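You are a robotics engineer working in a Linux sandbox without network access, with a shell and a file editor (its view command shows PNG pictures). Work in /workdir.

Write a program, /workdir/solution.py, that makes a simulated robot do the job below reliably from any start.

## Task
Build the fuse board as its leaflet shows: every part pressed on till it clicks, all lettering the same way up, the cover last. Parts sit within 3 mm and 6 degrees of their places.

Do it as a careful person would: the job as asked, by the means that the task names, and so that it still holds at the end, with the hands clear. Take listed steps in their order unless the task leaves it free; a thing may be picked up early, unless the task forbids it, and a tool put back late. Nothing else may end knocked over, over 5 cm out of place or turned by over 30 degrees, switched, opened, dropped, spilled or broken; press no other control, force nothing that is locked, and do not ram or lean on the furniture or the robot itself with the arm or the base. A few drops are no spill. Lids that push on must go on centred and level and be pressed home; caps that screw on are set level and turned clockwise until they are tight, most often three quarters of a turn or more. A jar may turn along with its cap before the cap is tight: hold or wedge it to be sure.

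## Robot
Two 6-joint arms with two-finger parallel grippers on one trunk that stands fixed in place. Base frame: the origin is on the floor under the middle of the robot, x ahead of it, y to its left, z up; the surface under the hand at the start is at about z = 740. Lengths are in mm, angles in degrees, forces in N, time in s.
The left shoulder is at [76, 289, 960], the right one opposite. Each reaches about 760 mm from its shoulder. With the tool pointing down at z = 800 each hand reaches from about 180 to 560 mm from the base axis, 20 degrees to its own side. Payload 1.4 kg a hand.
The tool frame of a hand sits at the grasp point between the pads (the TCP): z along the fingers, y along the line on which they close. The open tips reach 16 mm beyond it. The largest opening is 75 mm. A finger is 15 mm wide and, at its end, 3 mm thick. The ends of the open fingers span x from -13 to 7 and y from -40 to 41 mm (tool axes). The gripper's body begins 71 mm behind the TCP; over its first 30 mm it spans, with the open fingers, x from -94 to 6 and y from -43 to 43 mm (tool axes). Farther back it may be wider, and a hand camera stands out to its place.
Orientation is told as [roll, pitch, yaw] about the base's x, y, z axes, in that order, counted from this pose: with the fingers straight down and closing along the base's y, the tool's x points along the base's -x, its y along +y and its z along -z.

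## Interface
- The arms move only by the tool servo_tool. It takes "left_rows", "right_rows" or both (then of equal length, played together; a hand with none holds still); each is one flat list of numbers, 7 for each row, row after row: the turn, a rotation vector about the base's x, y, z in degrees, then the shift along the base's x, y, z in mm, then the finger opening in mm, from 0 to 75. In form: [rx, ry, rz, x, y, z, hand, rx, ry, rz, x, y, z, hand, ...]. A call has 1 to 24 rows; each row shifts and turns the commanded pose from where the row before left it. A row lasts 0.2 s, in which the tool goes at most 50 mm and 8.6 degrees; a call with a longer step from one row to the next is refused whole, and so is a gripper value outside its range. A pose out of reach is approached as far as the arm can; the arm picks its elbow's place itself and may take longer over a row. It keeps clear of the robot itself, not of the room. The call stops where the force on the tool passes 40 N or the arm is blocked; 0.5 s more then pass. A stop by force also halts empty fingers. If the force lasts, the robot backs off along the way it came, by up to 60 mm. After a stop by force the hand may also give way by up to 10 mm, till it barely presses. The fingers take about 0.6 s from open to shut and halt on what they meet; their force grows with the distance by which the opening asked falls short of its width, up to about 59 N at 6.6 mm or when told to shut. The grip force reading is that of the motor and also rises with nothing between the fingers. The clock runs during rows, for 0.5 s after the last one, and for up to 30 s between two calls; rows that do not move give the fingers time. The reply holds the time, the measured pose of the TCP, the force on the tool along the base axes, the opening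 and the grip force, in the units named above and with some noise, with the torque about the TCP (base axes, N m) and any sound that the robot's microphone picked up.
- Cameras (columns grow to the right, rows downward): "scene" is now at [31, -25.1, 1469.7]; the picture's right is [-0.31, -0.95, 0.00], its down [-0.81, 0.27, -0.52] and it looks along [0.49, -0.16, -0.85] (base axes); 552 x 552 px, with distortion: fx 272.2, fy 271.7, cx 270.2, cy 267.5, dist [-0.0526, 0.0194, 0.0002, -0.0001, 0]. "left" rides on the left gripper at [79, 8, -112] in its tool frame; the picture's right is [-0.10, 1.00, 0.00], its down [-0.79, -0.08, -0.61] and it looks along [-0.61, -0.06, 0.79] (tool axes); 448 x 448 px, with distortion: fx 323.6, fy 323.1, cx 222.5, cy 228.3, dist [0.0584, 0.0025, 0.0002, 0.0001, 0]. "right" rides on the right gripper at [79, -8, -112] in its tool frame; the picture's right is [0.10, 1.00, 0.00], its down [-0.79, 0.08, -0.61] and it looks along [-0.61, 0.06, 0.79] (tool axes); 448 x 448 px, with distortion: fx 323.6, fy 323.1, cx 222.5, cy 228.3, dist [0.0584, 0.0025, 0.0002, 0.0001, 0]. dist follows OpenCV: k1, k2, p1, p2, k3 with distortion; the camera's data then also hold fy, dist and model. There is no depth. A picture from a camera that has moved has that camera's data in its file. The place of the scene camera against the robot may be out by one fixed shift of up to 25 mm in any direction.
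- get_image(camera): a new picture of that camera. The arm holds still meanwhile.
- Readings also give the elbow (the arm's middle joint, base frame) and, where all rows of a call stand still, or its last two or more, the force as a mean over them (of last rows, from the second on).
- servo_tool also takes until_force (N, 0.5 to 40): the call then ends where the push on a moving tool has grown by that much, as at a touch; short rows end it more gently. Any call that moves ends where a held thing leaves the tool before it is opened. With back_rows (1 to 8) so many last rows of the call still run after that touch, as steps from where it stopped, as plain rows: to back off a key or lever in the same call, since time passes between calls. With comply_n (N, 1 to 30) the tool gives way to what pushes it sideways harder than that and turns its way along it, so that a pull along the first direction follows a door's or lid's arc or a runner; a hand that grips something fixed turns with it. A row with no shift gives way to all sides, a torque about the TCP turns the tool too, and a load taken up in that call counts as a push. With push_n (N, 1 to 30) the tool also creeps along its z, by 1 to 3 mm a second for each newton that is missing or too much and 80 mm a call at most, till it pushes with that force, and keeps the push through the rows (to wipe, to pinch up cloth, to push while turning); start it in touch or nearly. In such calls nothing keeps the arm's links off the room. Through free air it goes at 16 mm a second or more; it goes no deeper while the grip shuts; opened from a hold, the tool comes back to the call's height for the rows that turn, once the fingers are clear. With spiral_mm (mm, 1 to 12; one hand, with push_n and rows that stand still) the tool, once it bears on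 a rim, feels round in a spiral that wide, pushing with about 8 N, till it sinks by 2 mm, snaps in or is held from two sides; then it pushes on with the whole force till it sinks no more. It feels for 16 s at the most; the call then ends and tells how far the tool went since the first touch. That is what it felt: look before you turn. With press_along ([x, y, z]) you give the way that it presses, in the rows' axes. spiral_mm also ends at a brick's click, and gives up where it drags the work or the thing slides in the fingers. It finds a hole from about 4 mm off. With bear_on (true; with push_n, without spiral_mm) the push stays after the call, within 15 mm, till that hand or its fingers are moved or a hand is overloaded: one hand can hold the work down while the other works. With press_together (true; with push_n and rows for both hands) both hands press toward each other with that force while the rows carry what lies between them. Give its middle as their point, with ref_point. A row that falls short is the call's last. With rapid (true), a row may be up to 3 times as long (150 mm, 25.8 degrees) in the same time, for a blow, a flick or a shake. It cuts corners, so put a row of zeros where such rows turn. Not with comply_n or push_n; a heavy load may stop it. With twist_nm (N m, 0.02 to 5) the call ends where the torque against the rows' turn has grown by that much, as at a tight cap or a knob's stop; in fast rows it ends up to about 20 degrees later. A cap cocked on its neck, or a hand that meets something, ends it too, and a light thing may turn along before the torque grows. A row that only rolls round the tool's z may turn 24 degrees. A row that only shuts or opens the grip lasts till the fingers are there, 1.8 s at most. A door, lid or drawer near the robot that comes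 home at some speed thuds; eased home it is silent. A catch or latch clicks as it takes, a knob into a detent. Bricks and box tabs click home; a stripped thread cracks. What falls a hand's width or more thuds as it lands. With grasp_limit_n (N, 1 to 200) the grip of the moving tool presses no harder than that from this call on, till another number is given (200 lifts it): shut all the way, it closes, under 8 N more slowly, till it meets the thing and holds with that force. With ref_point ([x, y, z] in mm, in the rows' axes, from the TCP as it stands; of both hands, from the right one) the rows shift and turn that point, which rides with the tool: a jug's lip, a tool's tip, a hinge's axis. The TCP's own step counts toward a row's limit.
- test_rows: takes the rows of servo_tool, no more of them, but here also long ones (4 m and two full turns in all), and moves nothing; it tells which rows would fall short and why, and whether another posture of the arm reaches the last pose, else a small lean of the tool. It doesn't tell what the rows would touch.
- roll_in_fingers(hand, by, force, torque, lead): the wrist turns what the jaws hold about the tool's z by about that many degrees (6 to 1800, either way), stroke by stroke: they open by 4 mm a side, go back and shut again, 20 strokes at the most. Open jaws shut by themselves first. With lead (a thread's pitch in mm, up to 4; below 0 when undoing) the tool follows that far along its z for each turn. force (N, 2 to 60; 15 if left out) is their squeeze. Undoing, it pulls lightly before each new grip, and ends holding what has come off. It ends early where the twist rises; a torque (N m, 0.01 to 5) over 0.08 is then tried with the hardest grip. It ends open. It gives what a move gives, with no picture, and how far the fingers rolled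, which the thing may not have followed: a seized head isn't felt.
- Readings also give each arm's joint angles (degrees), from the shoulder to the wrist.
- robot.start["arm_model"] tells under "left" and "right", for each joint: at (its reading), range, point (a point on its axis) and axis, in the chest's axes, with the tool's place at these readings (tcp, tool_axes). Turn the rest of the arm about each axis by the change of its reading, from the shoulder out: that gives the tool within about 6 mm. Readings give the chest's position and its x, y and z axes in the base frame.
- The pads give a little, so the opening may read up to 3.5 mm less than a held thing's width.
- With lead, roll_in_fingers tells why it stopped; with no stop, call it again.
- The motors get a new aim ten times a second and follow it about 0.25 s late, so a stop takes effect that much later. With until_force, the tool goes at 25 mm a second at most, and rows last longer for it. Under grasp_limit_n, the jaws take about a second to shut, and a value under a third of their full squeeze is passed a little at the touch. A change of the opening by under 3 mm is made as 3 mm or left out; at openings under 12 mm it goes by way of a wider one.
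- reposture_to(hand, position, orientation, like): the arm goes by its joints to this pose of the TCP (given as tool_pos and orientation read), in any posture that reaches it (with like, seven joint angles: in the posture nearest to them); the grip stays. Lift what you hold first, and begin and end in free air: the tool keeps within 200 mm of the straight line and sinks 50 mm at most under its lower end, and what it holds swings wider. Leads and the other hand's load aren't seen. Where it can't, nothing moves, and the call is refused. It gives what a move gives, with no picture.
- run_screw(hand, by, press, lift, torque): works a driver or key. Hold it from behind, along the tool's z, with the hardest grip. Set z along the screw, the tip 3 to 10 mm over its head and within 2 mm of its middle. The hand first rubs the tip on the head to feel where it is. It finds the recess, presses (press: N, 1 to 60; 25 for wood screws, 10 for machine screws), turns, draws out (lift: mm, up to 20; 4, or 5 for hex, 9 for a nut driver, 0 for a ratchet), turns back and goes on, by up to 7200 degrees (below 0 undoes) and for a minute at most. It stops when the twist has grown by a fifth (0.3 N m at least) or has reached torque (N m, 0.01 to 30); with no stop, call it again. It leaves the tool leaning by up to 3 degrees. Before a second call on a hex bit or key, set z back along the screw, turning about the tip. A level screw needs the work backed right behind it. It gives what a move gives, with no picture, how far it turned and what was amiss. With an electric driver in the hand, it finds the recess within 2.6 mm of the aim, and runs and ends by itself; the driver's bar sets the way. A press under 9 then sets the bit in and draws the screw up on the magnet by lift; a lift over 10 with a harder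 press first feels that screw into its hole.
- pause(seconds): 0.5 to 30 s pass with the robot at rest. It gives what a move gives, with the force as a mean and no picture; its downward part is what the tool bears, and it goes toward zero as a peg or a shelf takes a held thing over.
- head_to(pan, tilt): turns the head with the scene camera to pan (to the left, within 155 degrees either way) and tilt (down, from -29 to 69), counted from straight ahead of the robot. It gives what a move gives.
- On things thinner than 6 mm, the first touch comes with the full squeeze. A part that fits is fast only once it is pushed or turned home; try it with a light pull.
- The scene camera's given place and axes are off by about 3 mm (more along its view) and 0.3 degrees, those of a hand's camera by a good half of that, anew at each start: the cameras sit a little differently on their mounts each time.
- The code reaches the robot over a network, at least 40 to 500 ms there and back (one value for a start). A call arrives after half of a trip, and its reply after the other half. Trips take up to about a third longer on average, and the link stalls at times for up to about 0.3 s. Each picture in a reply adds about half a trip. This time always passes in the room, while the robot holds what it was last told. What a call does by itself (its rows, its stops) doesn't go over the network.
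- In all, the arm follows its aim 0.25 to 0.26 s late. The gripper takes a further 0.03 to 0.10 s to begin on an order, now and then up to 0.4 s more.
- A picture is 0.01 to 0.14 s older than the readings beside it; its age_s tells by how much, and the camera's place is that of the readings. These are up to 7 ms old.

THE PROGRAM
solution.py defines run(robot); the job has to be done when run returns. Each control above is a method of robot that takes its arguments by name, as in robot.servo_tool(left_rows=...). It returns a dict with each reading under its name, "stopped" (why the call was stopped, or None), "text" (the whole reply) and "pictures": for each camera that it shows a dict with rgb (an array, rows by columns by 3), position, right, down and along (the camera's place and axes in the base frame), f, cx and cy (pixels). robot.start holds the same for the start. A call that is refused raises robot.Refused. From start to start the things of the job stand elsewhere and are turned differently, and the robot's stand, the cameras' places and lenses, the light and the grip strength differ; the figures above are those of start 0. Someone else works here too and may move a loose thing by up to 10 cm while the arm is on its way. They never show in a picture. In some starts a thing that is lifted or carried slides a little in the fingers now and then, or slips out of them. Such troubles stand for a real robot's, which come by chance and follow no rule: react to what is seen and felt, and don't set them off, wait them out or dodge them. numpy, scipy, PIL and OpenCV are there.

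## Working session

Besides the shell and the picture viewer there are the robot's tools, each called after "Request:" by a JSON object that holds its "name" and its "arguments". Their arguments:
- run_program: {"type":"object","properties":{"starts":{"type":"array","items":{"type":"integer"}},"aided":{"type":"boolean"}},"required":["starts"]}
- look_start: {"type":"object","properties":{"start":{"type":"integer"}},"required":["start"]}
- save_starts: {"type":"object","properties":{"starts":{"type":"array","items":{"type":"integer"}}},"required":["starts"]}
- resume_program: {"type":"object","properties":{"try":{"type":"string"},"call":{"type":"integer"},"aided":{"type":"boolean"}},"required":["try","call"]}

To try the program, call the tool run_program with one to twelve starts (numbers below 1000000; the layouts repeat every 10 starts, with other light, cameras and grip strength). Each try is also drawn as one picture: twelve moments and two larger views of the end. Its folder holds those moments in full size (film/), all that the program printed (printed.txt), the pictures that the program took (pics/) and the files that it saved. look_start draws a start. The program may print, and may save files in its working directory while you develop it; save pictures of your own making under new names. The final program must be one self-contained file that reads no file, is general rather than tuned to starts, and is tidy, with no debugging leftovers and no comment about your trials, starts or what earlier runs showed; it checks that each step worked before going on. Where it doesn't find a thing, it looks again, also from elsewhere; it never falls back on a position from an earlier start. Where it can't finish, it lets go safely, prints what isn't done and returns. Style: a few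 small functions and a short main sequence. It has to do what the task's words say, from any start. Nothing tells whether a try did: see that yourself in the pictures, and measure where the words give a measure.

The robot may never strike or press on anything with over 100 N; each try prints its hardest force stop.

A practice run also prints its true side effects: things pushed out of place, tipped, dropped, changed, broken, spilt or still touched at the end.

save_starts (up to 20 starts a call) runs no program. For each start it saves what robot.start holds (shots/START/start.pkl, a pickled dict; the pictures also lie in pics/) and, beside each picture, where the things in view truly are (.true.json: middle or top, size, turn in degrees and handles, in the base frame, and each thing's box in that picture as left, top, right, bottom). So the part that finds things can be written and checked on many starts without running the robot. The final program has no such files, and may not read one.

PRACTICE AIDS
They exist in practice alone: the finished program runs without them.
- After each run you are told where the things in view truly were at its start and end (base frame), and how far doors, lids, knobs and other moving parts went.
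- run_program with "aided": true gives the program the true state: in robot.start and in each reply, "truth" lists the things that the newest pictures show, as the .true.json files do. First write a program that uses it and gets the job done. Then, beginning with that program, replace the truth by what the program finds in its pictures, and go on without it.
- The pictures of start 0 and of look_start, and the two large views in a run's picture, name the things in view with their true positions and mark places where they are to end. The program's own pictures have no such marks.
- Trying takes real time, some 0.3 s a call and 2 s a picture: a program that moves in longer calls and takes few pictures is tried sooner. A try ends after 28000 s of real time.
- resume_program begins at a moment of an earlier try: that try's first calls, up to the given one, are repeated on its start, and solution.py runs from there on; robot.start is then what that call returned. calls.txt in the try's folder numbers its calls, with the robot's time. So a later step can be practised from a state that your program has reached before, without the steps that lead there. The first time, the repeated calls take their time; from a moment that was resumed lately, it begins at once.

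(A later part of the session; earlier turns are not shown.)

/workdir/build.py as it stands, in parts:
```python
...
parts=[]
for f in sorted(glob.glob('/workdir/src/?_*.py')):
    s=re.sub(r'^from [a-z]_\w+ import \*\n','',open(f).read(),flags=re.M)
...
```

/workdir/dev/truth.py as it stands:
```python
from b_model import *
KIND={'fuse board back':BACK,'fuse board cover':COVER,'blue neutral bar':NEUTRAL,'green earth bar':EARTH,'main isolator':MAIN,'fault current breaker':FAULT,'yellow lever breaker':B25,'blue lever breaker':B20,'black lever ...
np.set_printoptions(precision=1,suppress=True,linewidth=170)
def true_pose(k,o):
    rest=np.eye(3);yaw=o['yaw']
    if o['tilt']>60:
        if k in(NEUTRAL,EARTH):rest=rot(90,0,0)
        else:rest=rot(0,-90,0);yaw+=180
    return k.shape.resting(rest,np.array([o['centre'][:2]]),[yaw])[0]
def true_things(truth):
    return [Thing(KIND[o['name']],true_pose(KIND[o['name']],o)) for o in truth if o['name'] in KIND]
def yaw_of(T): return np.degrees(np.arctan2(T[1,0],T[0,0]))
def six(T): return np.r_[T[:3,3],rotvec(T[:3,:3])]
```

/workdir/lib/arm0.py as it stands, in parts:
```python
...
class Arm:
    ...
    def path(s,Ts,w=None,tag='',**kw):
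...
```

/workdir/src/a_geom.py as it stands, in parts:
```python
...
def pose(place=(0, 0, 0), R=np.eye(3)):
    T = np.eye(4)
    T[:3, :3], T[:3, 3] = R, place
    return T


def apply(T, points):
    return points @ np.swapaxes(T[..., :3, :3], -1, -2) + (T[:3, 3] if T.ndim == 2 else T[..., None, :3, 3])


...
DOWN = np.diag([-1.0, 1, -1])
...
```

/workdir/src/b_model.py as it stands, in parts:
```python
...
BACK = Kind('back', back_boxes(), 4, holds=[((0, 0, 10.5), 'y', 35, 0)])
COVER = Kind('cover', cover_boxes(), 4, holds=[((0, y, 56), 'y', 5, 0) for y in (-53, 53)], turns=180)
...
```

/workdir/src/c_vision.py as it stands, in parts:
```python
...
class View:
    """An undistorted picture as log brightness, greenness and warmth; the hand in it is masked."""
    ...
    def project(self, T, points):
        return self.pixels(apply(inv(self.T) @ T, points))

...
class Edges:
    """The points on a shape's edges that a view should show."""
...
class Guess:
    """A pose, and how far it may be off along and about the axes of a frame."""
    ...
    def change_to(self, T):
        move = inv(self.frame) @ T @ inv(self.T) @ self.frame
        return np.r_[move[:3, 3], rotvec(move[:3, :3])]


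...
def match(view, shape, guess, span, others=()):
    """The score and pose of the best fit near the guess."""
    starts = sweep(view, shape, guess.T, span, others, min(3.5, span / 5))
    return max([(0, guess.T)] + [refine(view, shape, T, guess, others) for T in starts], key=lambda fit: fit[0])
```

Request:
{"name": "run_program", "arguments": {"starts": [22,23,24,25,26,27,28,29], "aided": true}}

```text
start 22: the program ran to its end; ended at 110 s after 41 calls; force stops 0; side effects: none; picture: runs/016_start22/film.png
truly, at the start (base frame, mm): fuse board back middle [516.0, -132.0, 752.0], turned -90.0 degrees; blue neutral bar middle [307.0, -69.0, 746.0], turned -166.0 degrees; green earth bar middle [360.0, -177.0, 746.0], turned 74.0 degrees; main isolator middle [659.0, -378.0, 758.0], turned 103.0 degrees; fault current breaker middle [538.0, -324.0, 758.0], turned 38.0 degrees; yellow lever breaker middle [468.0, 123.0, 778.0], turned -94.0 degrees; blue lever breaker middle [592.0, 87.0, 778.0], turned -73.0 degrees; black lever breaker middle [529.0, 15.0, 778.0], turned -76.0 degrees; black lever breaker middle [408.0, 19.0, 778.0], turned -107.0 degrees; green lever breaker middle [556.0, 212.0, 778.0], turned -79.0 degrees; green lever breaker middle [363.0, 118.0, 778.0], turned -124.0 degrees; fuse board cover middle [379.0, -423.0, 771.0], turned -95.0 degrees; screw foot middle [405.0, 410.0, 766.0], turned -90.0 degrees; screw foot middle [405.0, 330.0, 766.0], turned -90.0 degrees; thick pine block middle [445.0, 370.0, 753.0], turned -90.0 degrees; screw foot middle [485.0, 410.0, 766.0], turned -90.0 degrees
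truly, at the end (base frame, mm): fuse board back middle [516.0, -132.0, 752.0], turned -90.0 degrees; blue neutral bar middle [307.0, -69.0, 746.0], turned -166.0 degrees; green earth bar middle [360.0, -177.0, 746.0], turned 74.0 degrees; main isolator middle [659.0, -378.0, 758.0], turned 103.0 degrees; fault current breaker middle [538.0, -324.0, 758.0], turned 38.0 degrees; yellow lever breaker middle [468.0, 123.0, 778.0], turned -94.0 degrees; blue lever breaker middle [592.0, 87.0, 778.0], turned -73.0 degrees; black lever breaker middle [529.0, 15.0, 778.0], turned -76.0 degrees; black lever breaker middle [408.0, 19.0, 778.0], turned -107.0 degrees; green lever breaker middle [556.0, 212.0, 778.0], turned -79.0 degrees; green lever breaker middle [363.0, 118.0, 778.0], turned -124.0 degrees; fuse board cover middle [379.0, -423.0, 771.0], turned -95.0 degrees; screw foot middle [485.0, 330.0, 766.0], turned -90.0 degrees; leg socket middle [580.0, 317.0, 759.0], turned -93.0 degrees; screw foot middle [405.0, 330.0, 766.0], turned -90.0 degrees; thick pine block middle [445.0, 370.0, 753.0], turned -90.0 degrees

start 23: the program ran to its end; ended at 108 s after 40 calls; force stops 0; side effects: none; picture: runs/016_start23/film.png
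truly, at the start (base frame, mm): fuse board back middle [448.0, -156.0, 752.0], turned 164.0 degrees; blue neutral bar middle [272.0, -144.0, 746.0], turned -123.0 degrees; green earth bar middle [257.0, 26.0, 746.0], turned 20.0 degrees; main isolator middle [502.0, -526.0, 758.0], turned -12.0 degrees; fault current breaker middle [523.0, -359.0, 758.0], turned -161.0 degrees; yellow lever breaker middle [369.0, 36.0, 778.0], turned -100.0 degrees; blue lever breaker middle [595.0, 52.0, 778.0], turned -102.0 degrees; black lever breaker middle [545.0, -7.0, 778.0], turned -82.0 degrees; black lever breaker middle [430.0, -12.0, 778.0], turned -95.0 degrees; green lever breaker middle [489.0, 151.0, 778.0], turned -52.0 degrees; green lever breaker middle [389.0, 108.0, 778.0], turned -66.0 degrees; fuse board cover middle [346.0, -449.0, 771.0], turned -83.0 degrees; screw foot middle [355.0, 360.0, 766.0], turned -90.0 degrees; screw foot middle [355.0, 280.0, 766.0], turned -90.0 degrees; screw foot middle [435.0, 360.0, 766.0], turned -90.0 degrees; thick pine block middle [395.0, 320.0, 753.0], turned -90.0 degrees
truly, at the end (base frame, mm): fuse board back middle [448.0, -156.0, 752.0], turned 164.0 degrees; blue neutral bar middle [272.0, -144.0, 746.0], turned -123.0 degrees; green earth bar middle [257.0, 26.0, 746.0], turned 20.0 degrees; main isolator middle [502.0, -526.0, 758.0], turned -12.0 degrees; fault current breaker middle [523.0, -359.0, 758.0], turned -161.0 degrees; yellow lever breaker middle [369.0, 36.0, 778.0], turned -100.0 degrees; blue lever breaker middle [595.0, 52.0, 778.0], turned -102.0 degrees; black lever breaker middle [545.0, -7.0, 778.0], turned -82.0 degrees; black lever breaker middle [430.0, -12.0, 778.0], turned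 -95.0 degrees; green lever breaker middle [489.0, 151.0, 778.0], turned -52.0 degrees; green lever breaker middle [389.0, 108.0, 778.0], turned -66.0 degrees; fuse board cover middle [346.0, -449.0, 771.0], turned -83.0 degrees; leg socket middle [530.0, 267.0, 759.0], turned -93.0 degrees; screw foot middle [435.0, 280.0, 766.0], turned -90.0 degrees; screw foot middle [355.0, 280.0, 766.0], turned -90.0 degrees; thick pine block middle [395.0, 320.0, 753.0], turned -90.0 degrees

start 24: the program ran to its end; ended at 108 s after 42 calls; force stops 0; side effects: none; picture: runs/016_start24/film.png
truly, at the start (base frame, mm): fuse board back middle [369.0, -137.0, 752.0], turned -93.0 degrees; blue neutral bar middle [230.0, 25.0, 746.0], turned -180.0 degrees; green earth bar middle [481.0, -299.0, 746.0], turned -58.0 degrees; main isolator middle [476.0, -404.0, 758.0], turned -93.0 degrees; fault current breaker middle [518.0, -143.0, 758.0], turned 12.0 degrees; yellow lever breaker middle [274.0, 121.0, 778.0], turned -91.0 degrees; blue lever breaker middle [494.0, 99.0, 778.0], turned -89.0 degrees; black lever breaker middle [480.0, 58.0, 778.0], turned -79.0 degrees; black lever breaker middle [352.0, 43.0, 778.0], turned -53.0 degrees; green lever breaker middle [467.0, 153.0, 778.0], turned -66.0 degrees; green lever breaker middle [345.0, 186.0, 778.0], turned -91.0 degrees; fuse board cover middle [301.0, -424.0, 771.0], turned -82.0 degrees; screw foot middle [305.0, 410.0, 766.0], turned -90.0 degrees; screw foot middle [305.0, 330.0, 766.0], turned -90.0 degrees; screw foot middle [385.0, 410.0, 766.0], turned -90.0 degrees; thick pine block middle [345.0, 370.0, 753.0], turned -90.0 degrees
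truly, at the end (base frame, mm): fuse board back middle [369.0, -137.0, 752.0], turned -93.0 degrees; blue neutral bar middle [230.0, 25.0, 746.0], turned -180.0 degrees; green earth bar middle [481.0, -299.0, 746.0], turned -58.0 degrees; main isolator middle [476.0, -404.0, 758.0], turned -93.0 degrees; fault current breaker middle [518.0, -143.0, 758.0], turned 12.0 degrees; yellow lever breaker middle [274.0, 121.0, 778.0], turned -91.0 degrees; blue lever breaker middle [494.0, 99.0, 778.0], turned -89.0 degrees; black lever breaker middle [480.0, 58.0, 778.0], turned -79.0 degrees; black lever breaker middle [352.0, 43.0, 778.0], turned -53.0 degrees; green lever breaker middle [467.0, 153.0, 778.0], turned -66.0 degrees; green lever breaker middle [345.0, 186.0, 778.0], turned -91.0 degrees; fuse board cover middle [301.0, -424.0, 771.0], turned -82.0 degrees; screw foot middle [385.0, 330.0, 766.0], turned -90.0 degrees; screw foot middle [305.0, 330.0, 766.0], turned -90.0 degrees; leg socket middle [480.0, 317.0, 759.0], turned -93.0 degrees; thick pine block middle [345.0, 370.0, 753.0], turned -90.0 degrees

start 25: the program ran to its end; ended at 126 s after 42 calls; force stops 0; side effects: none; picture: runs/016_start25/film.png
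truly, at the start (base frame, mm): fuse board back middle [470.0, -163.0, 752.0], turned 77.0 degrees; blue neutral bar middle [281.0, 12.0, 746.0], turned -88.0 degrees; green earth bar middle [255.0, -134.0, 746.0], turned -126.0 degrees; fault current breaker middle [265.0, -255.0, 758.0], turned -116.0 degrees; yellow lever breaker middle [341.0, 105.0, 778.0], turned -105.0 degrees; blue lever breaker middle [499.0, 92.0, 778.0], turned -92.0 degrees; black lever breaker middle [538.0, 9.0, 778.0], turned -63.0 degrees; black lever breaker middle [407.0, 18.0, 778.0], turned -90.0 degrees; green lever breaker middle [547.0, 200.0, 778.0], turned -121.0 degrees; green lever breaker middle [364.0, 205.0, 778.0], turned -72.0 degrees; fuse board cover middle [325.0, -422.0, 771.0], turned -90.0 degrees; screw foot middle [355.0, 330.0, 766.0], turned -90.0 degrees; screw foot middle [435.0, 330.0, 766.0], turned -90.0 degrees; thick pine block middle [395.0, 370.0, 753.0], turned -90.0 degrees; screw foot middle [355.0, 410.0, 766.0], turned -90.0 degrees; leg socket middle [530.0, 317.0, 759.0], turned -93.0 degrees
truly, at the end (base frame, mm): fuse board back middle [470.0, -163.0, 752.0], turned 77.0 degrees; blue neutral bar middle [281.0, 12.0, 746.0], turned -88.0 degrees; green earth bar middle [255.0, -134.0, 746.0], turned -126.0 degrees; main isolator middle [670.0, -446.0, 758.0], turned 136.0 degrees; fault current breaker middle [265.0, -255.0, 758.0], turned -116.0 degrees; yellow lever breaker middle [341.0, 105.0, 778.0], turned -105.0 degrees; blue lever breaker middle [499.0, 92.0, 778.0], turned -92.0 degrees; black lever breaker middle [538.0, 9.0, 778.0], turned -63.0 degrees; black lever breaker middle [407.0, 18.0, 778.0], turned -90.0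 degrees; green lever breaker middle [547.0, 200.0, 778.0], turned -121.0 degrees; green lever breaker middle [364.0, 205.0, 778.0], turned -72.0 degrees; fuse board cover middle [325.0, -422.0, 771.0], turned -90.0 degrees; screw foot middle [355.0, 330.0, 766.0], turned -90.0 degrees; screw foot middle [435.0, 330.0, 766.0], turned -90.0 degrees; thick pine block middle [395.0, 370.0, 753.0], turned -90.0 degrees; screw foot middle [355.0, 410.0, 766.0], turned -90.0 degrees

start 26: the program ran to its end; ended at 146 s after 47 calls; force stops 0; side effects: none; picture: runs/016_start26/film.png
truly, at the start (base frame, mm): fuse board back middle [512.0, -153.0, 752.0], turned -94.0 degrees; blue neutral bar middle [313.0, -216.0, 746.0], turned -146.0 degrees; green earth bar middle [348.0, -103.0, 746.0], turned -32.0 degrees; main isolator middle [597.0, -469.0, 758.0], turned -47.0 degrees; fault current breaker middle [609.0, -326.0, 758.0], turned -178.0 degrees; yellow lever breaker middle [355.0, 86.0, 778.0], turned -70.0 degrees; blue lever breaker middle [539.0, 102.0, 778.0], turned -70.0 degrees; black lever breaker middle [572.0, 36.0, 778.0], turned -81.0 degrees; black lever breaker middle [411.0, 9.0, 778.0], turned -91.0 degrees; green lever breaker middle [654.0, 179.0, 778.0], turned -89.0 degrees; green lever breaker middle [557.0, 176.0, 778.0], turned -53.0 degrees; fuse board cover middle [391.0, -425.0, 771.0], turned -81.0 degrees; screw foot middle [405.0, 410.0, 766.0], turned -90.0 degrees; screw foot middle [405.0, 330.0, 766.0], turned -90.0 degrees; thick pine block middle [445.0, 370.0, 753.0], turned -90.0 degrees; screw foot middle [485.0, 410.0, 766.0], turned -90.0 degrees
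truly, at the end (base frame, mm): fuse board back middle [512.0, -153.0, 752.0], turned -94.0 degrees; blue neutral bar middle [313.0, -216.0, 746.0], turned -146.0 degrees; green earth bar middle [348.0, -103.0, 746.0], turned -32.0 degrees; main isolator middle [597.0, -469.0, 758.0], turned -47.0 degrees; fault current breaker middle [609.0, -326.0, 758.0], turned -178.0 degrees; yellow lever breaker middle [355.0, 86.0, 778.0], turned -70.0 degrees; blue lever breaker middle [539.0, 102.0, 778.0], turned -70.0 degrees; black lever breaker middle [572.0, 36.0, 778.0], turned -81.0 degrees; black lever breaker middle [411.0, 9.0, 778.0], turned -91.0 degrees; green lever breaker middle [654.0, 179.0, 778.0], turned -89.0 degrees; green lever breaker middle [557.0, 176.0, 778.0], turned -53.0 degrees; fuse board cover middle [391.0, -425.0, 771.0], turned -81.0 degrees; leg socket middle [580.0, 317.0, 759.0], turned -93.0 degrees; screw foot middle [485.0, 330.0, 766.0], turned -90.0 degrees; leg socket middle [590.0, 410.0, 759.0], turned -71.0 degrees; screw foot middle [405.0, 330.0, 766.0], turned -90.0 degrees

start 27: the program ran to its end; ended at 127 s after 46 calls; force stops 0; side effects: none; picture: runs/016_start27/film.png
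truly, at the start (base frame, mm): fuse board back middle [494.0, -150.0, 752.0], turned 1.0 degrees; blue neutral bar middle [333.0, -211.0, 746.0], turned -89.0 degrees; green earth bar middle [321.0, -3.0, 746.0], turned -167.0 degrees; main isolator middle [585.0, -462.0, 758.0], turned 102.0 degrees; yellow lever breaker middle [456.0, -19.0, 778.0], turned -83.0 degrees; blue lever breaker middle [558.0, 104.0, 778.0], turned -113.0 degrees; black lever breaker middle [591.0, -12.0, 778.0], turned -107.0 degrees; black lever breaker middle [418.0, 74.0, 778.0], turned -66.0 degrees; green lever breaker middle [719.0, 132.0, 778.0], turned -63.0 degrees; green lever breaker middle [517.0, 46.0, 778.0], turned -101.0 degrees; fuse board cover middle [370.0, -415.0, 771.0], turned 82.0 degrees; screw foot middle [405.0, 410.0, 766.0], turned -90.0 degrees; screw foot middle [405.0, 330.0, 766.0], turned -90.0 degrees; thick pine block middle [445.0, 370.0, 753.0], turned -90.0 degrees; screw foot middle [485.0, 410.0, 766.0], turned -90.0 degrees; screw foot middle [485.0, 330.0, 766.0], turned -90.0 degrees
truly, at the end (base frame, mm): fuse board back middle [494.0, -150.0, 752.0], turned 1.0 degrees; blue neutral bar middle [333.0, -211.0, 746.0], turned -89.0 degrees; green earth bar middle [321.0, -3.0, 746.0], turned -167.0 degrees; main isolator middle [585.0, -462.0, 758.0], turned 102.0 degrees; fault current breaker middle [569.0, -316.0, 758.0], turned 20.0 degrees; yellow lever breaker middle [456.0, -19.0, 778.0], turned -83.0 degrees; blue lever breaker middle [558.0, 104.0, 778.0], turned -113.0 degrees; black lever breaker middle [591.0, -12.0, 778.0], turned -107.0 degrees; black lever breaker middle [418.0, 74.0, 778.0], turned -66.0 degrees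; green lever breaker middle [719.0, 132.0, 778.0], turned -63.0 degrees; green lever breaker middle [517.0, 46.0, 778.0], turned -101.0 degrees; fuse board cover middle [370.0, -415.0, 771.0], turned 82.0 degrees; leg socket middle [580.0, 317.0, 759.0], turned -93.0 degrees; screw foot middle [485.0, 330.0, 766.0], turned -90.0 degrees; leg socket middle [590.0, 410.0, 759.0], turned -71.0 degrees; thick pine block middle [445.0, 370.0, 753.0], turned -90.0 degrees

start 28: the program ran to its end; ended at 122 s after 44 calls; force stops 0; side effects: none; picture: runs/016_start28/film.png
truly, at the start (base frame, mm): fuse board back middle [409.0, -131.0, 752.0], turned -85.0 degrees; blue neutral bar middle [544.0, -35.0, 746.0], turned -70.0 degrees; green earth bar middle [272.0, -206.0, 746.0], turned -108.0 degrees; main isolator middle [539.0, -502.0, 758.0], turned -68.0 degrees; fault current breaker middle [501.0, -314.0, 758.0], turned 124.0 degrees; yellow lever breaker middle [269.0, 92.0, 778.0], turned -104.0 degrees; blue lever breaker middle [425.0, 80.0, 778.0], turned -73.0 degrees; black lever breaker middle [527.0, 45.0, 778.0], turned -80.0 degrees; black lever breaker middle [419.0, 22.0, 778.0], turned -93.0 degrees; green lever breaker middle [472.0, 156.0, 778.0], turned -63.0 degrees; green lever breaker middle [375.0, 162.0, 778.0], turned -98.0 degrees; fuse board cover middle [329.0, -420.0, 771.0], turned -101.0 degrees; screw foot middle [355.0, 410.0, 766.0], turned -90.0 degrees; screw foot middle [355.0, 330.0, 766.0], turned -90.0 degrees; screw foot middle [435.0, 410.0, 766.0], turned -90.0 degrees; thick pine block middle [395.0, 370.0, 753.0], turned -90.0 degrees
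truly, at the end (base frame, mm): fuse board back middle [409.0, -131.0, 752.0], turned -85.0 degrees; blue neutral bar middle [544.0, -35.0, 746.0], turned -70.0 degrees; green earth bar middle [272.0, -206.0, 746.0], turned -108.0 degrees; main isolator middle [539.0, -502.0, 758.0], turned -68.0 degrees; fault current breaker middle [501.0, -314.0, 758.0], turned 124.0 degrees; yellow lever breaker middle [269.0, 92.0, 778.0], turned -104.0 degrees; blue lever breaker middle [425.0, 80.0, 778.0], turned -73.0 degrees; black lever breaker middle [527.0, 45.0, 778.0], turned -80.0 degrees; black lever breaker middle [419.0, 22.0, 778.0], turned -93.0 degrees; green lever breaker middle [472.0, 156.0, 778.0], turned -63.0 degrees; green lever breaker middle [375.0, 162.0, 778.0], turned -98.0 degrees; fuse board cover middle [329.0, -420.0, 771.0], turned -101.0 degrees; screw foot middle [355.0, 330.0, 766.0], turned -90.0 degrees; screw foot middle [435.0, 330.0, 766.0], turned -90.0 degrees; thick pine block middle [395.0, 370.0, 753.0], turned -90.0 degrees; screw foot middle [355.0, 410.0, 766.0], turned -90.0 degrees

start 29: the program ran to its end; ended at 129 s after 47 calls; force stops 0; side effects: none; picture: runs/016_start29/film.png
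truly, at the start (base frame, mm): fuse board back middle [482.0, -199.0, 752.0], turned -179.0 degrees; blue neutral bar middle [341.0, -33.0, 746.0], turned 104.0 degrees; green earth bar middle [331.0, -210.0, 746.0], turned 96.0 degrees; main isolator middle [641.0, -478.0, 758.0], turned 171.0 degrees; fault current breaker middle [540.0, -437.0, 758.0], turned 8.0 degrees; yellow lever breaker middle [404.0, 81.0, 778.0], turned -77.0 degrees; blue lever breaker middle [586.0, 86.0, 778.0], turned -104.0 degrees; black lever breaker middle [504.0, 40.0, 778.0], turned -92.0 degrees; black lever breaker middle [476.0, -42.0, 778.0], turned -122.0 degrees; green lever breaker middle [486.0, 214.0, 778.0], turned -69.0 degrees; green lever breaker middle [441.0, 156.0, 778.0], turned -100.0 degrees; fuse board cover middle [388.0, -430.0, 771.0], turned -84.0 degrees; screw foot middle [405.0, 410.0, 766.0], turned -90.0 degrees; screw foot middle [405.0, 330.0, 766.0], turned -90.0 degrees; thick pine block middle [445.0, 370.0, 753.0], turned -90.0 degrees; screw foot middle [485.0, 410.0, 766.0], turned -90.0 degrees
truly, at the end (base frame, mm): fuse board back middle [482.0, -199.0, 752.0], turned -179.0 degrees; blue neutral bar middle [341.0, -33.0, 746.0], turned 104.0 degrees; green earth bar middle [331.0, -210.0, 746.0], turned 96.0 degrees; main isolator middle [641.0, -478.0, 758.0], turned 171.0 degrees; fault current breaker middle [540.0, -437.0, 758.0], turned 8.0 degrees; yellow lever breaker middle [404.0, 81.0, 778.0], turned -77.0 degrees; blue lever breaker middle [586.0, 86.0, 778.0], turned -104.0 degrees; black lever breaker middle [504.0, 40.0, 778.0], turned -92.0 degrees; black lever breaker middle [476.0, -42.0, 778.0], turned -122.0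 degrees; green lever breaker middle [486.0, 214.0, 778.0], turned -69.0 degrees; green lever breaker middle [441.0, 156.0, 778.0], turned -100.0 degrees; fuse board cover middle [388.0, -430.0, 771.0], turned -84.0 degrees; screw foot middle [485.0, 330.0, 766.0], turned -90.0 degrees; screw foot middle [405.0, 330.0, 766.0], turned -90.0 degrees; leg socket middle [580.0, 317.0, 759.0], turned -93.0 degrees; thick pine block middle [445.0, 370.0, 753.0], turned -90.0 degrees
```

```bash
cd /workdir; cat > dev/show.py <<'E'
import sys;sys.path[:0]=['/workdir/src','/workdir/dev']
import glob,pickle,time
from c_vision import *
from truth import *
def picture(v,k=1.5,gamma=.75):
    L,g,w=np.moveaxis(v.tints,-1,0)
    b=L-.5*g-.8*w-.0*g; b=L-.5*g-1.1*w; r=b+2*w; gr=g+(r+b)/2
    im=(255*((np.exp(np.dstack([b,gr,r]))-10).clip(0,255)/255)**gamma).astype(np.uint8)
    return cv2.resize(im,None,fx=k,fy=k,interpolation=cv2.INTER_CUBIC)
def draw(v,items,k=1.5,crop=None,text='',flip=True,mask=False,at=None):
    im=picture(v,k);pts=[]
    if mask:
        cs,_=cv2.findContours(cv2.resize(np.uint8(v.free),None,fx=k,fy=k,interpolation=cv2.INTER_NEAREST),cv2.RETR_LIST,cv2.CHAIN_APPROX_NONE);cv2.drawContours(im,cs,-1,(255,128,0),1)
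    for n,it in enumerate(items):
        sh,T=it[:2];E=Edges(v,sh,T,[o[:2] for j,o in enumerate(items) if j!=n] if len(items)<3 else [],most=1500)
        uv=(v.project(T,E.points)+.5)*k-.5;pts.append(uv)
        for p,su in zip(uv,E.sure):cv2.circle(im,tuple(np.int32(p*16)),8,it[2] if len(it)>2 else (0,0,255) if su else (255,0,255),-1,cv2.LINE_AA,4)
    if crop:
        p=np.vstack(pts) if pts else [];c=(p.min(0)+p.max(0))/2 if len(p) else v.size*k/2
        if at is not None:c=np.array(at)*k
        im=cv2.getRectSubPix(im,(crop,crop) if np.isscalar(crop) else crop,(float(int(c[0])),float(int(c[1]))))
    if flip and v.size[0]==448: im=im[::-1,::-1].copy()
    cv2.putText(im,text,(3,12),0,.42,(0,255,255),1)
    return im
def sheet(ims,cols,name='/workdir/m.png'):
    H=max(i.shape[0] for i in ims);W=max(i.shape[1] for i in ims)
    ims=[cv2.copyMakeBorder(i,0,H-i.shape[0],0,W-i.shape[1],0) for i in ims]
    while len(ims)%cols: ims.append(np.zeros_like(ims[0]))
    cv2.imwrite(name,np.vstack([np.hstack(ims[i:i+cols]) for i in range(0,len(ims),cols)]))
def gathered(s):
    return pickle.load(open(glob.glob(f'/workdir/runs/01[56]_start{s}/log.pkl')[0],'rb'))
def view_of(e): return View(e['pic'],e.get('tool'),e.get('width',75))
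E
cat > t.py <<'E'
import sys;sys.path.insert(0,'dev')
from show import *
sheet([draw(view_of(gathered(s)[0]),[],1.5,(640,400),str(s),at=(265,270)) for s in (21,23,24,25,27,29)],2)
E
python3 t.py
```

```text
(no output)
```

View /workdir/m.png

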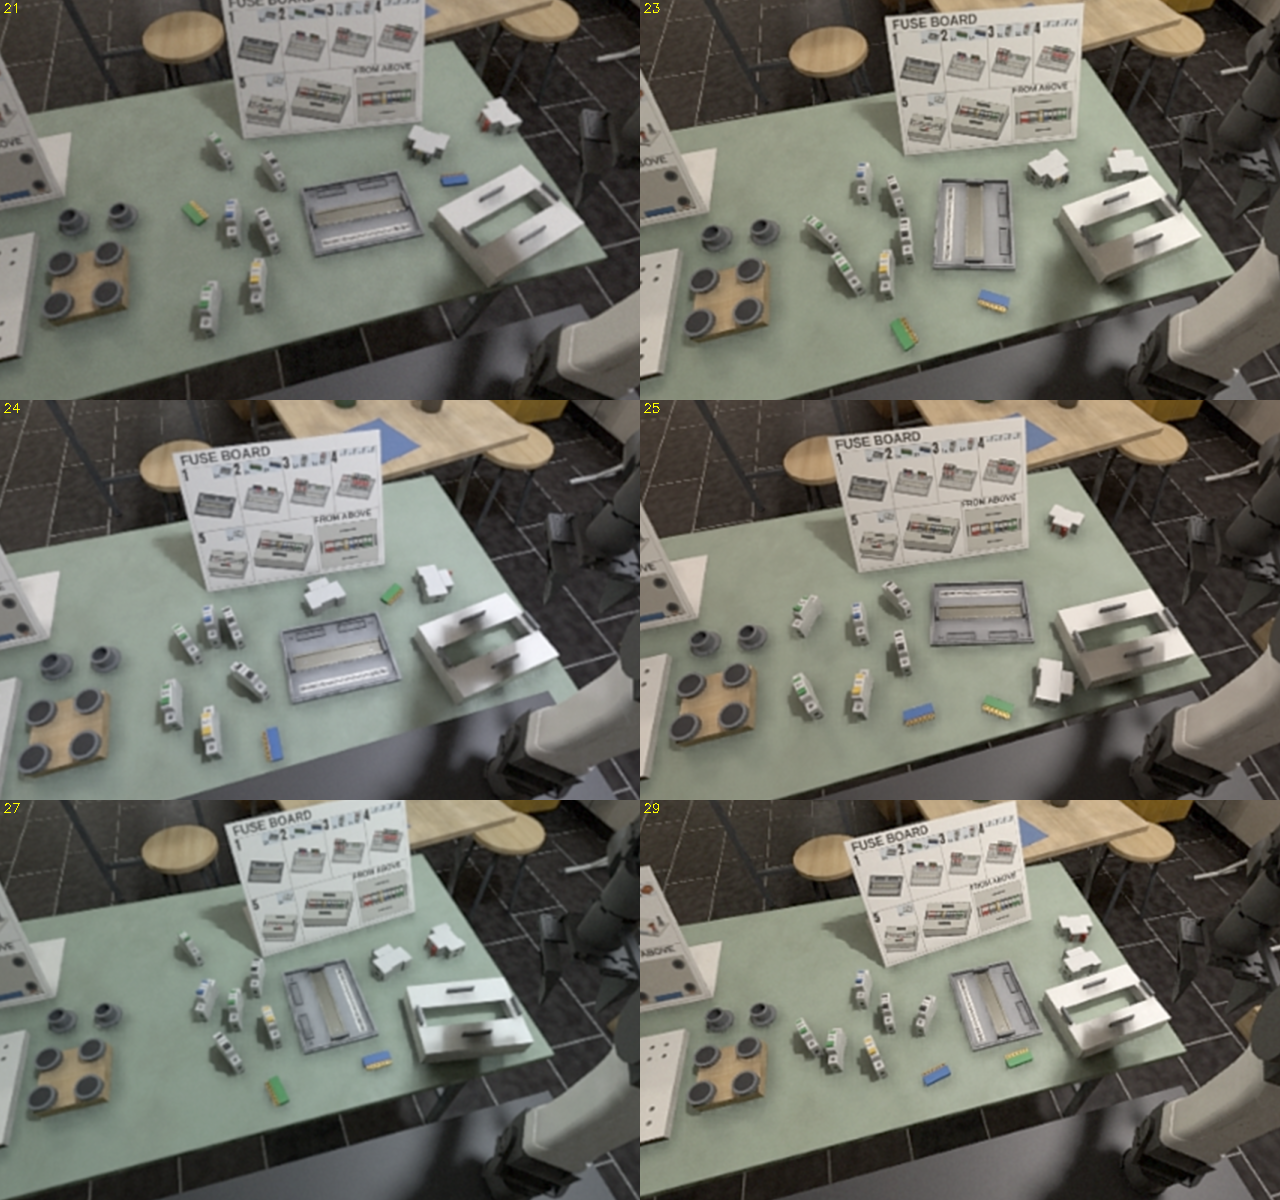

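```bash
cd /workdir; cat > t.py <<'E'
import sys;sys.path.insert(0,'dev')
from show import *
L=gathered(24)[1:]
sheet([draw(view_of(e),[],.9,None,e['kind'],mask=True) for e in L],4)
E
python3 t.py
```

```text
(no output)
```

View /workdir/m.png

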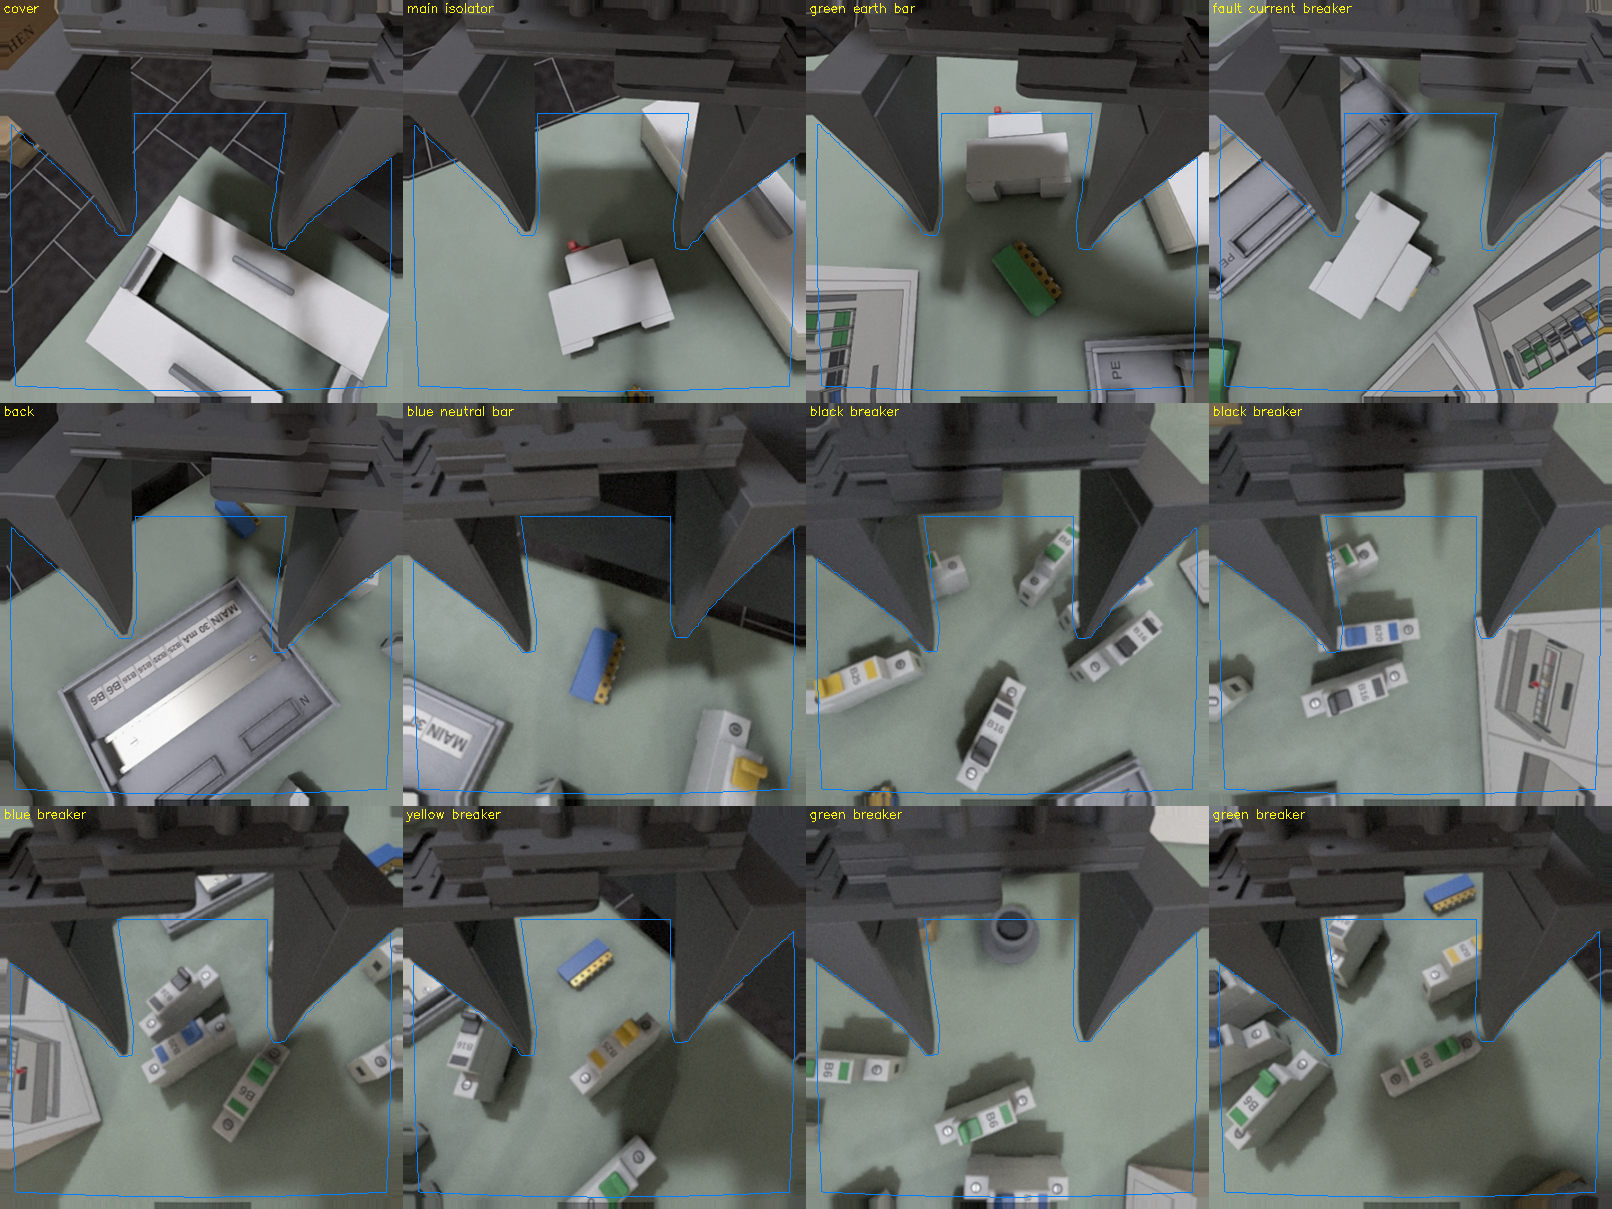

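```bash
cd /workdir; cat > t.py <<'E'
import sys;sys.path.insert(0,'dev')
from show import *
K={k.name:k for k in KIND.values()}
out=[];ims=[]
for s in range(20,30):
  for n,e in enumerate(gathered(s)):
    if n==0:continue
    v=view_of(e);k=K[e['kind']];t0=time.time()
    g=Guess(e['T'],pose(apply(e['T'],k.shape.mid)),(20,20,8,3,3,6))
    sc,T=match(v,k.shape,g,36)
    d=inv(e['tool'])@T@inv(e['T'])@e['tool']
    out.append((s,n,k.name,sc,T,time.time()-t0))
    if s in(24,): print(s,e['cam'][0],'%-22s %.2f'%(k.name,sc),g.change_to(T),'%.2fs'%(time.time()-t0))
    ims.append((sc,draw(v,[(k.shape,T)],1.5 if k not in(BACK,COVER) else .7,260,'%d %d %.2f'%(s,n,sc))))
pickle.dump(out,open('dev/fits.pkl','wb'))
for k in K: print(k,np.sort([o[3]*100 for o in out if o[2]==k]).round())
ims.sort(key=lambda o:o[0]);sheet([i for _,i in ims[:24]],6)
E
python3 t.py
```

```text
24 r cover                  0.86 [ 1.2  5.  -1.4  1.9  2.2 -4.2] 0.23s
24 r main isolator          0.84 [-0.3  2.4 -1.9  0.6  1.9 -4.3] 0.15s
24 r green earth bar        0.87 [-1.2  1.4 -0.9 -0.   0.9 -3.9] 0.12s
24 r fault current breaker  0.83 [-1.  -5.6  2.2  0.3  0.6 -3.6] 0.14s
24 r back                   0.38 [  0.7 -13.1   4.5   0.6  -1.1  -3.3] 0.41s
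24 l blue neutral bar       0.84 [ 7.  -2.7  8.6 -0.3  0.1 -2.5] 0.16s
24 l black breaker          0.69 [-3.5  0.4 -1.4  0.2 -0.2 -1.1] 0.14s
24 l black breaker          0.73 [ 0.2 -2.4 -4.7  1.5  0.  -0.6] 0.16s
24 l blue breaker           0.70 [ 3.6  1.8  1.2  1.6 -0.  -1.1] 0.16s
24 l yellow breaker         0.49 [ 5.5  1.6  0.7  1.3 -1.  -2. ] 0.16s
24 l green breaker          0.64 [-3.9 -2.7 -5.4  1.4  0.8 -0.9] 0.17s
24 l green breaker          0.51 [ 4.9  5.7  3.3 -1.9 -0.6 -2.1] 0.17s
back [27. 30. 31. 35. 38. 38. 41. 44. 48. 51.]
cover [76. 77. 78. 81. 82. 85. 86. 87. 89. 89.]
blue neutral bar [62. 75. 77. 81. 82. 84. 84. 85. 85. 85.]
green earth bar [78. 79. 81. 82. 83. 83. 86. 87. 87. 87.]
main isolator [73. 77. 80. 80. 81. 82. 84. 84. 84. 85.]
fault current breaker [82. 82. 82. 83. 83. 83. 83. 84. 84. 85.]
yellow breaker [49. 69. 70. 71. 73. 74. 75. 76. 77. 83.]
blue breaker [43. 63. 70. 75. 80. 80. 80. 82. 82. 84.]
black breaker [53. 54. 61. 62. 63. 66. 68. 69. 70. 70. 71. 73. 73. 73. 73. 74. 77. 77. 78. 78.]
green breaker [51. 59. 63. 64. 64. 64. 66. 67. 68. 68. 69. 72. 72. 74. 78. 81. 82. 83. 83. 83.]
leaflet []
```

View /workdir/m.png

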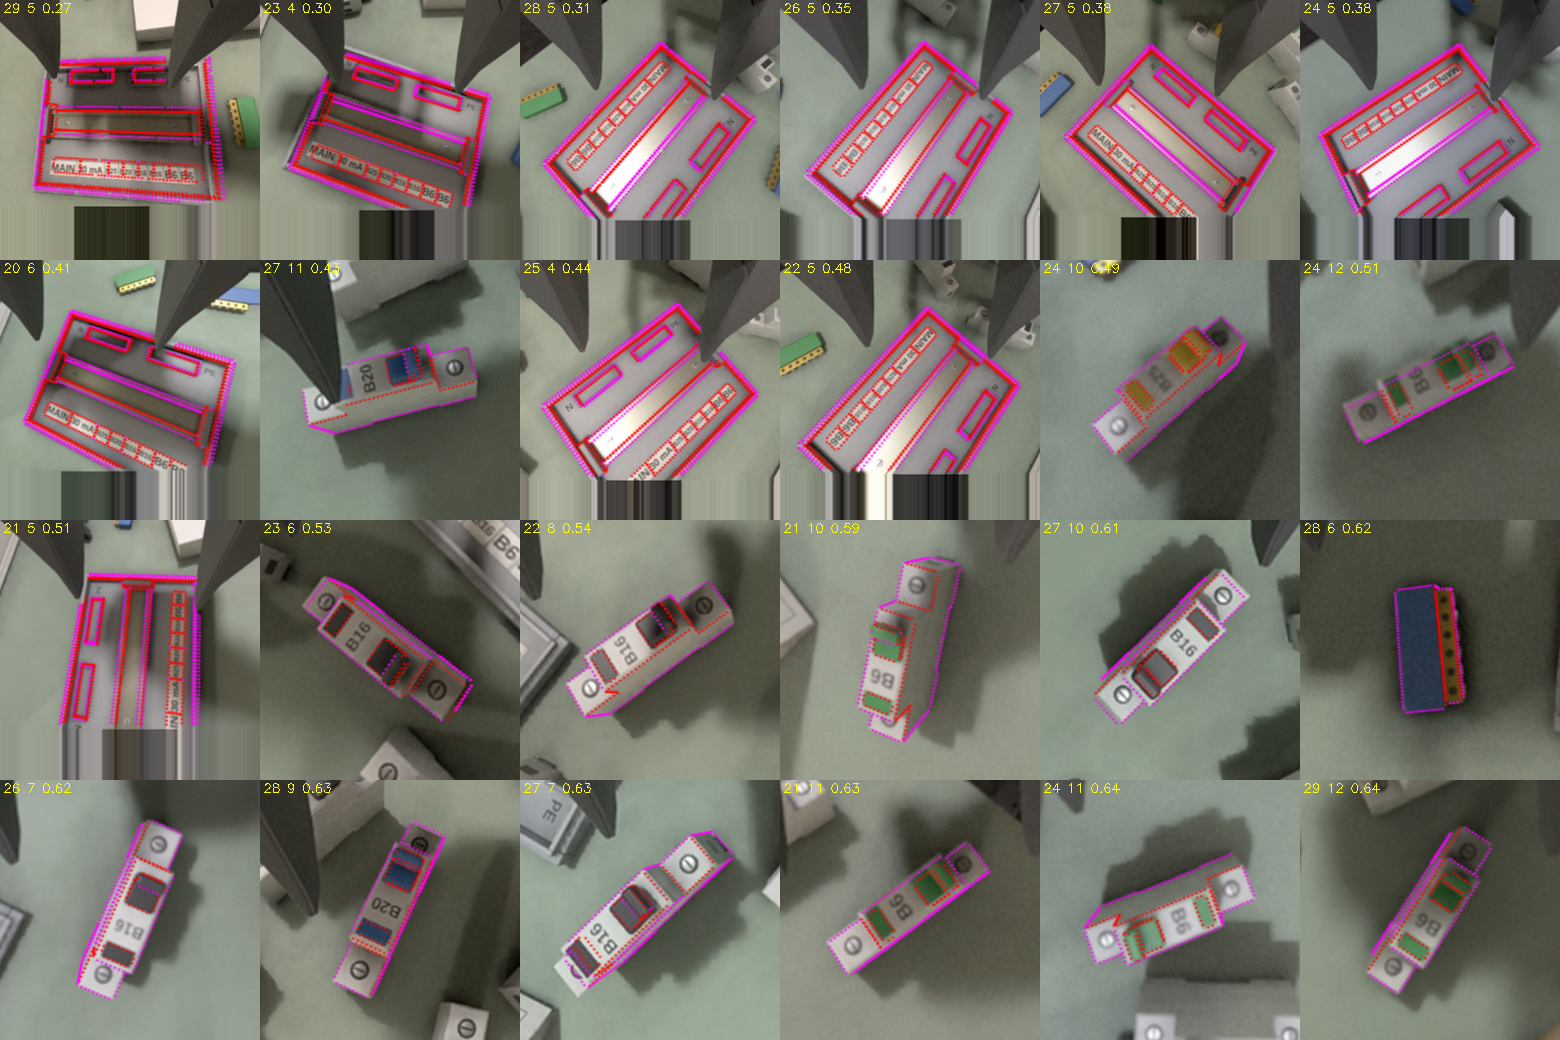

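```bash
cd /workdir; cat >> dev/show.py <<'E'
def old_views(run):
    L=pickle.load(open(f'/workdir/runs/{run}/log.pkl','rb'));out=[]
    for e in L:
        if 'pic' in e and e['cam']!='scene':
            s=e['cam'];T=pose(e['r'][s+'_tool_pos'],Rotation.from_euler('xyz',e['r'][s+'_orientation'],degrees=True).as_matrix()@DOWN)
            v=View(e['pic'],T,e['r'][s+'_width']);v.e=e;v.tool=T;out.append(v)
    return out
E
cat > t.py <<'E'
import sys;sys.path.insert(0,'dev')
from show import *
V=old_views('005_start4');print([(i,v.e['tag']) for i,v in enumerate(V)])
W=old_views('014_start4')
B=[v for v in V if 'back' in v.e['tag']]
sheet([draw(v,[],2.2,(980,720),at=(224,162)) for v in B[:2]+W[:2]],2)
E
python3 t.py
```

```text
[(0, 'back'), (1, 'back'), (2, 'back'), (3, 'back'), (4, 'back'), (5, 'back'), (6, 'back'), (7, 'back'), (8, 'back'), (9, 'back'), (10, 'back'), (11, 'back'), (12, 'back'), (13, 'blue neutral bar'), (14, 'blue neutral bar'), (15, 'green earth bar'), (16, 'green earth bar'), (17, 'green earth bar'), (18, 'fault current breaker'), (19, 'fault current breaker'), (20, 'main isolator'), (21, 'main isolator'), (22, 'main isolator'), (23, 'cover'), (24, 'cover'), (25, 'cover'), (26, 'cover'), (27, 'yellow'), (28, 'yellow'), (29, 'yellow'), (30, 'yellow'), (31, 'yellow'), (32, 'yellow')]
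```

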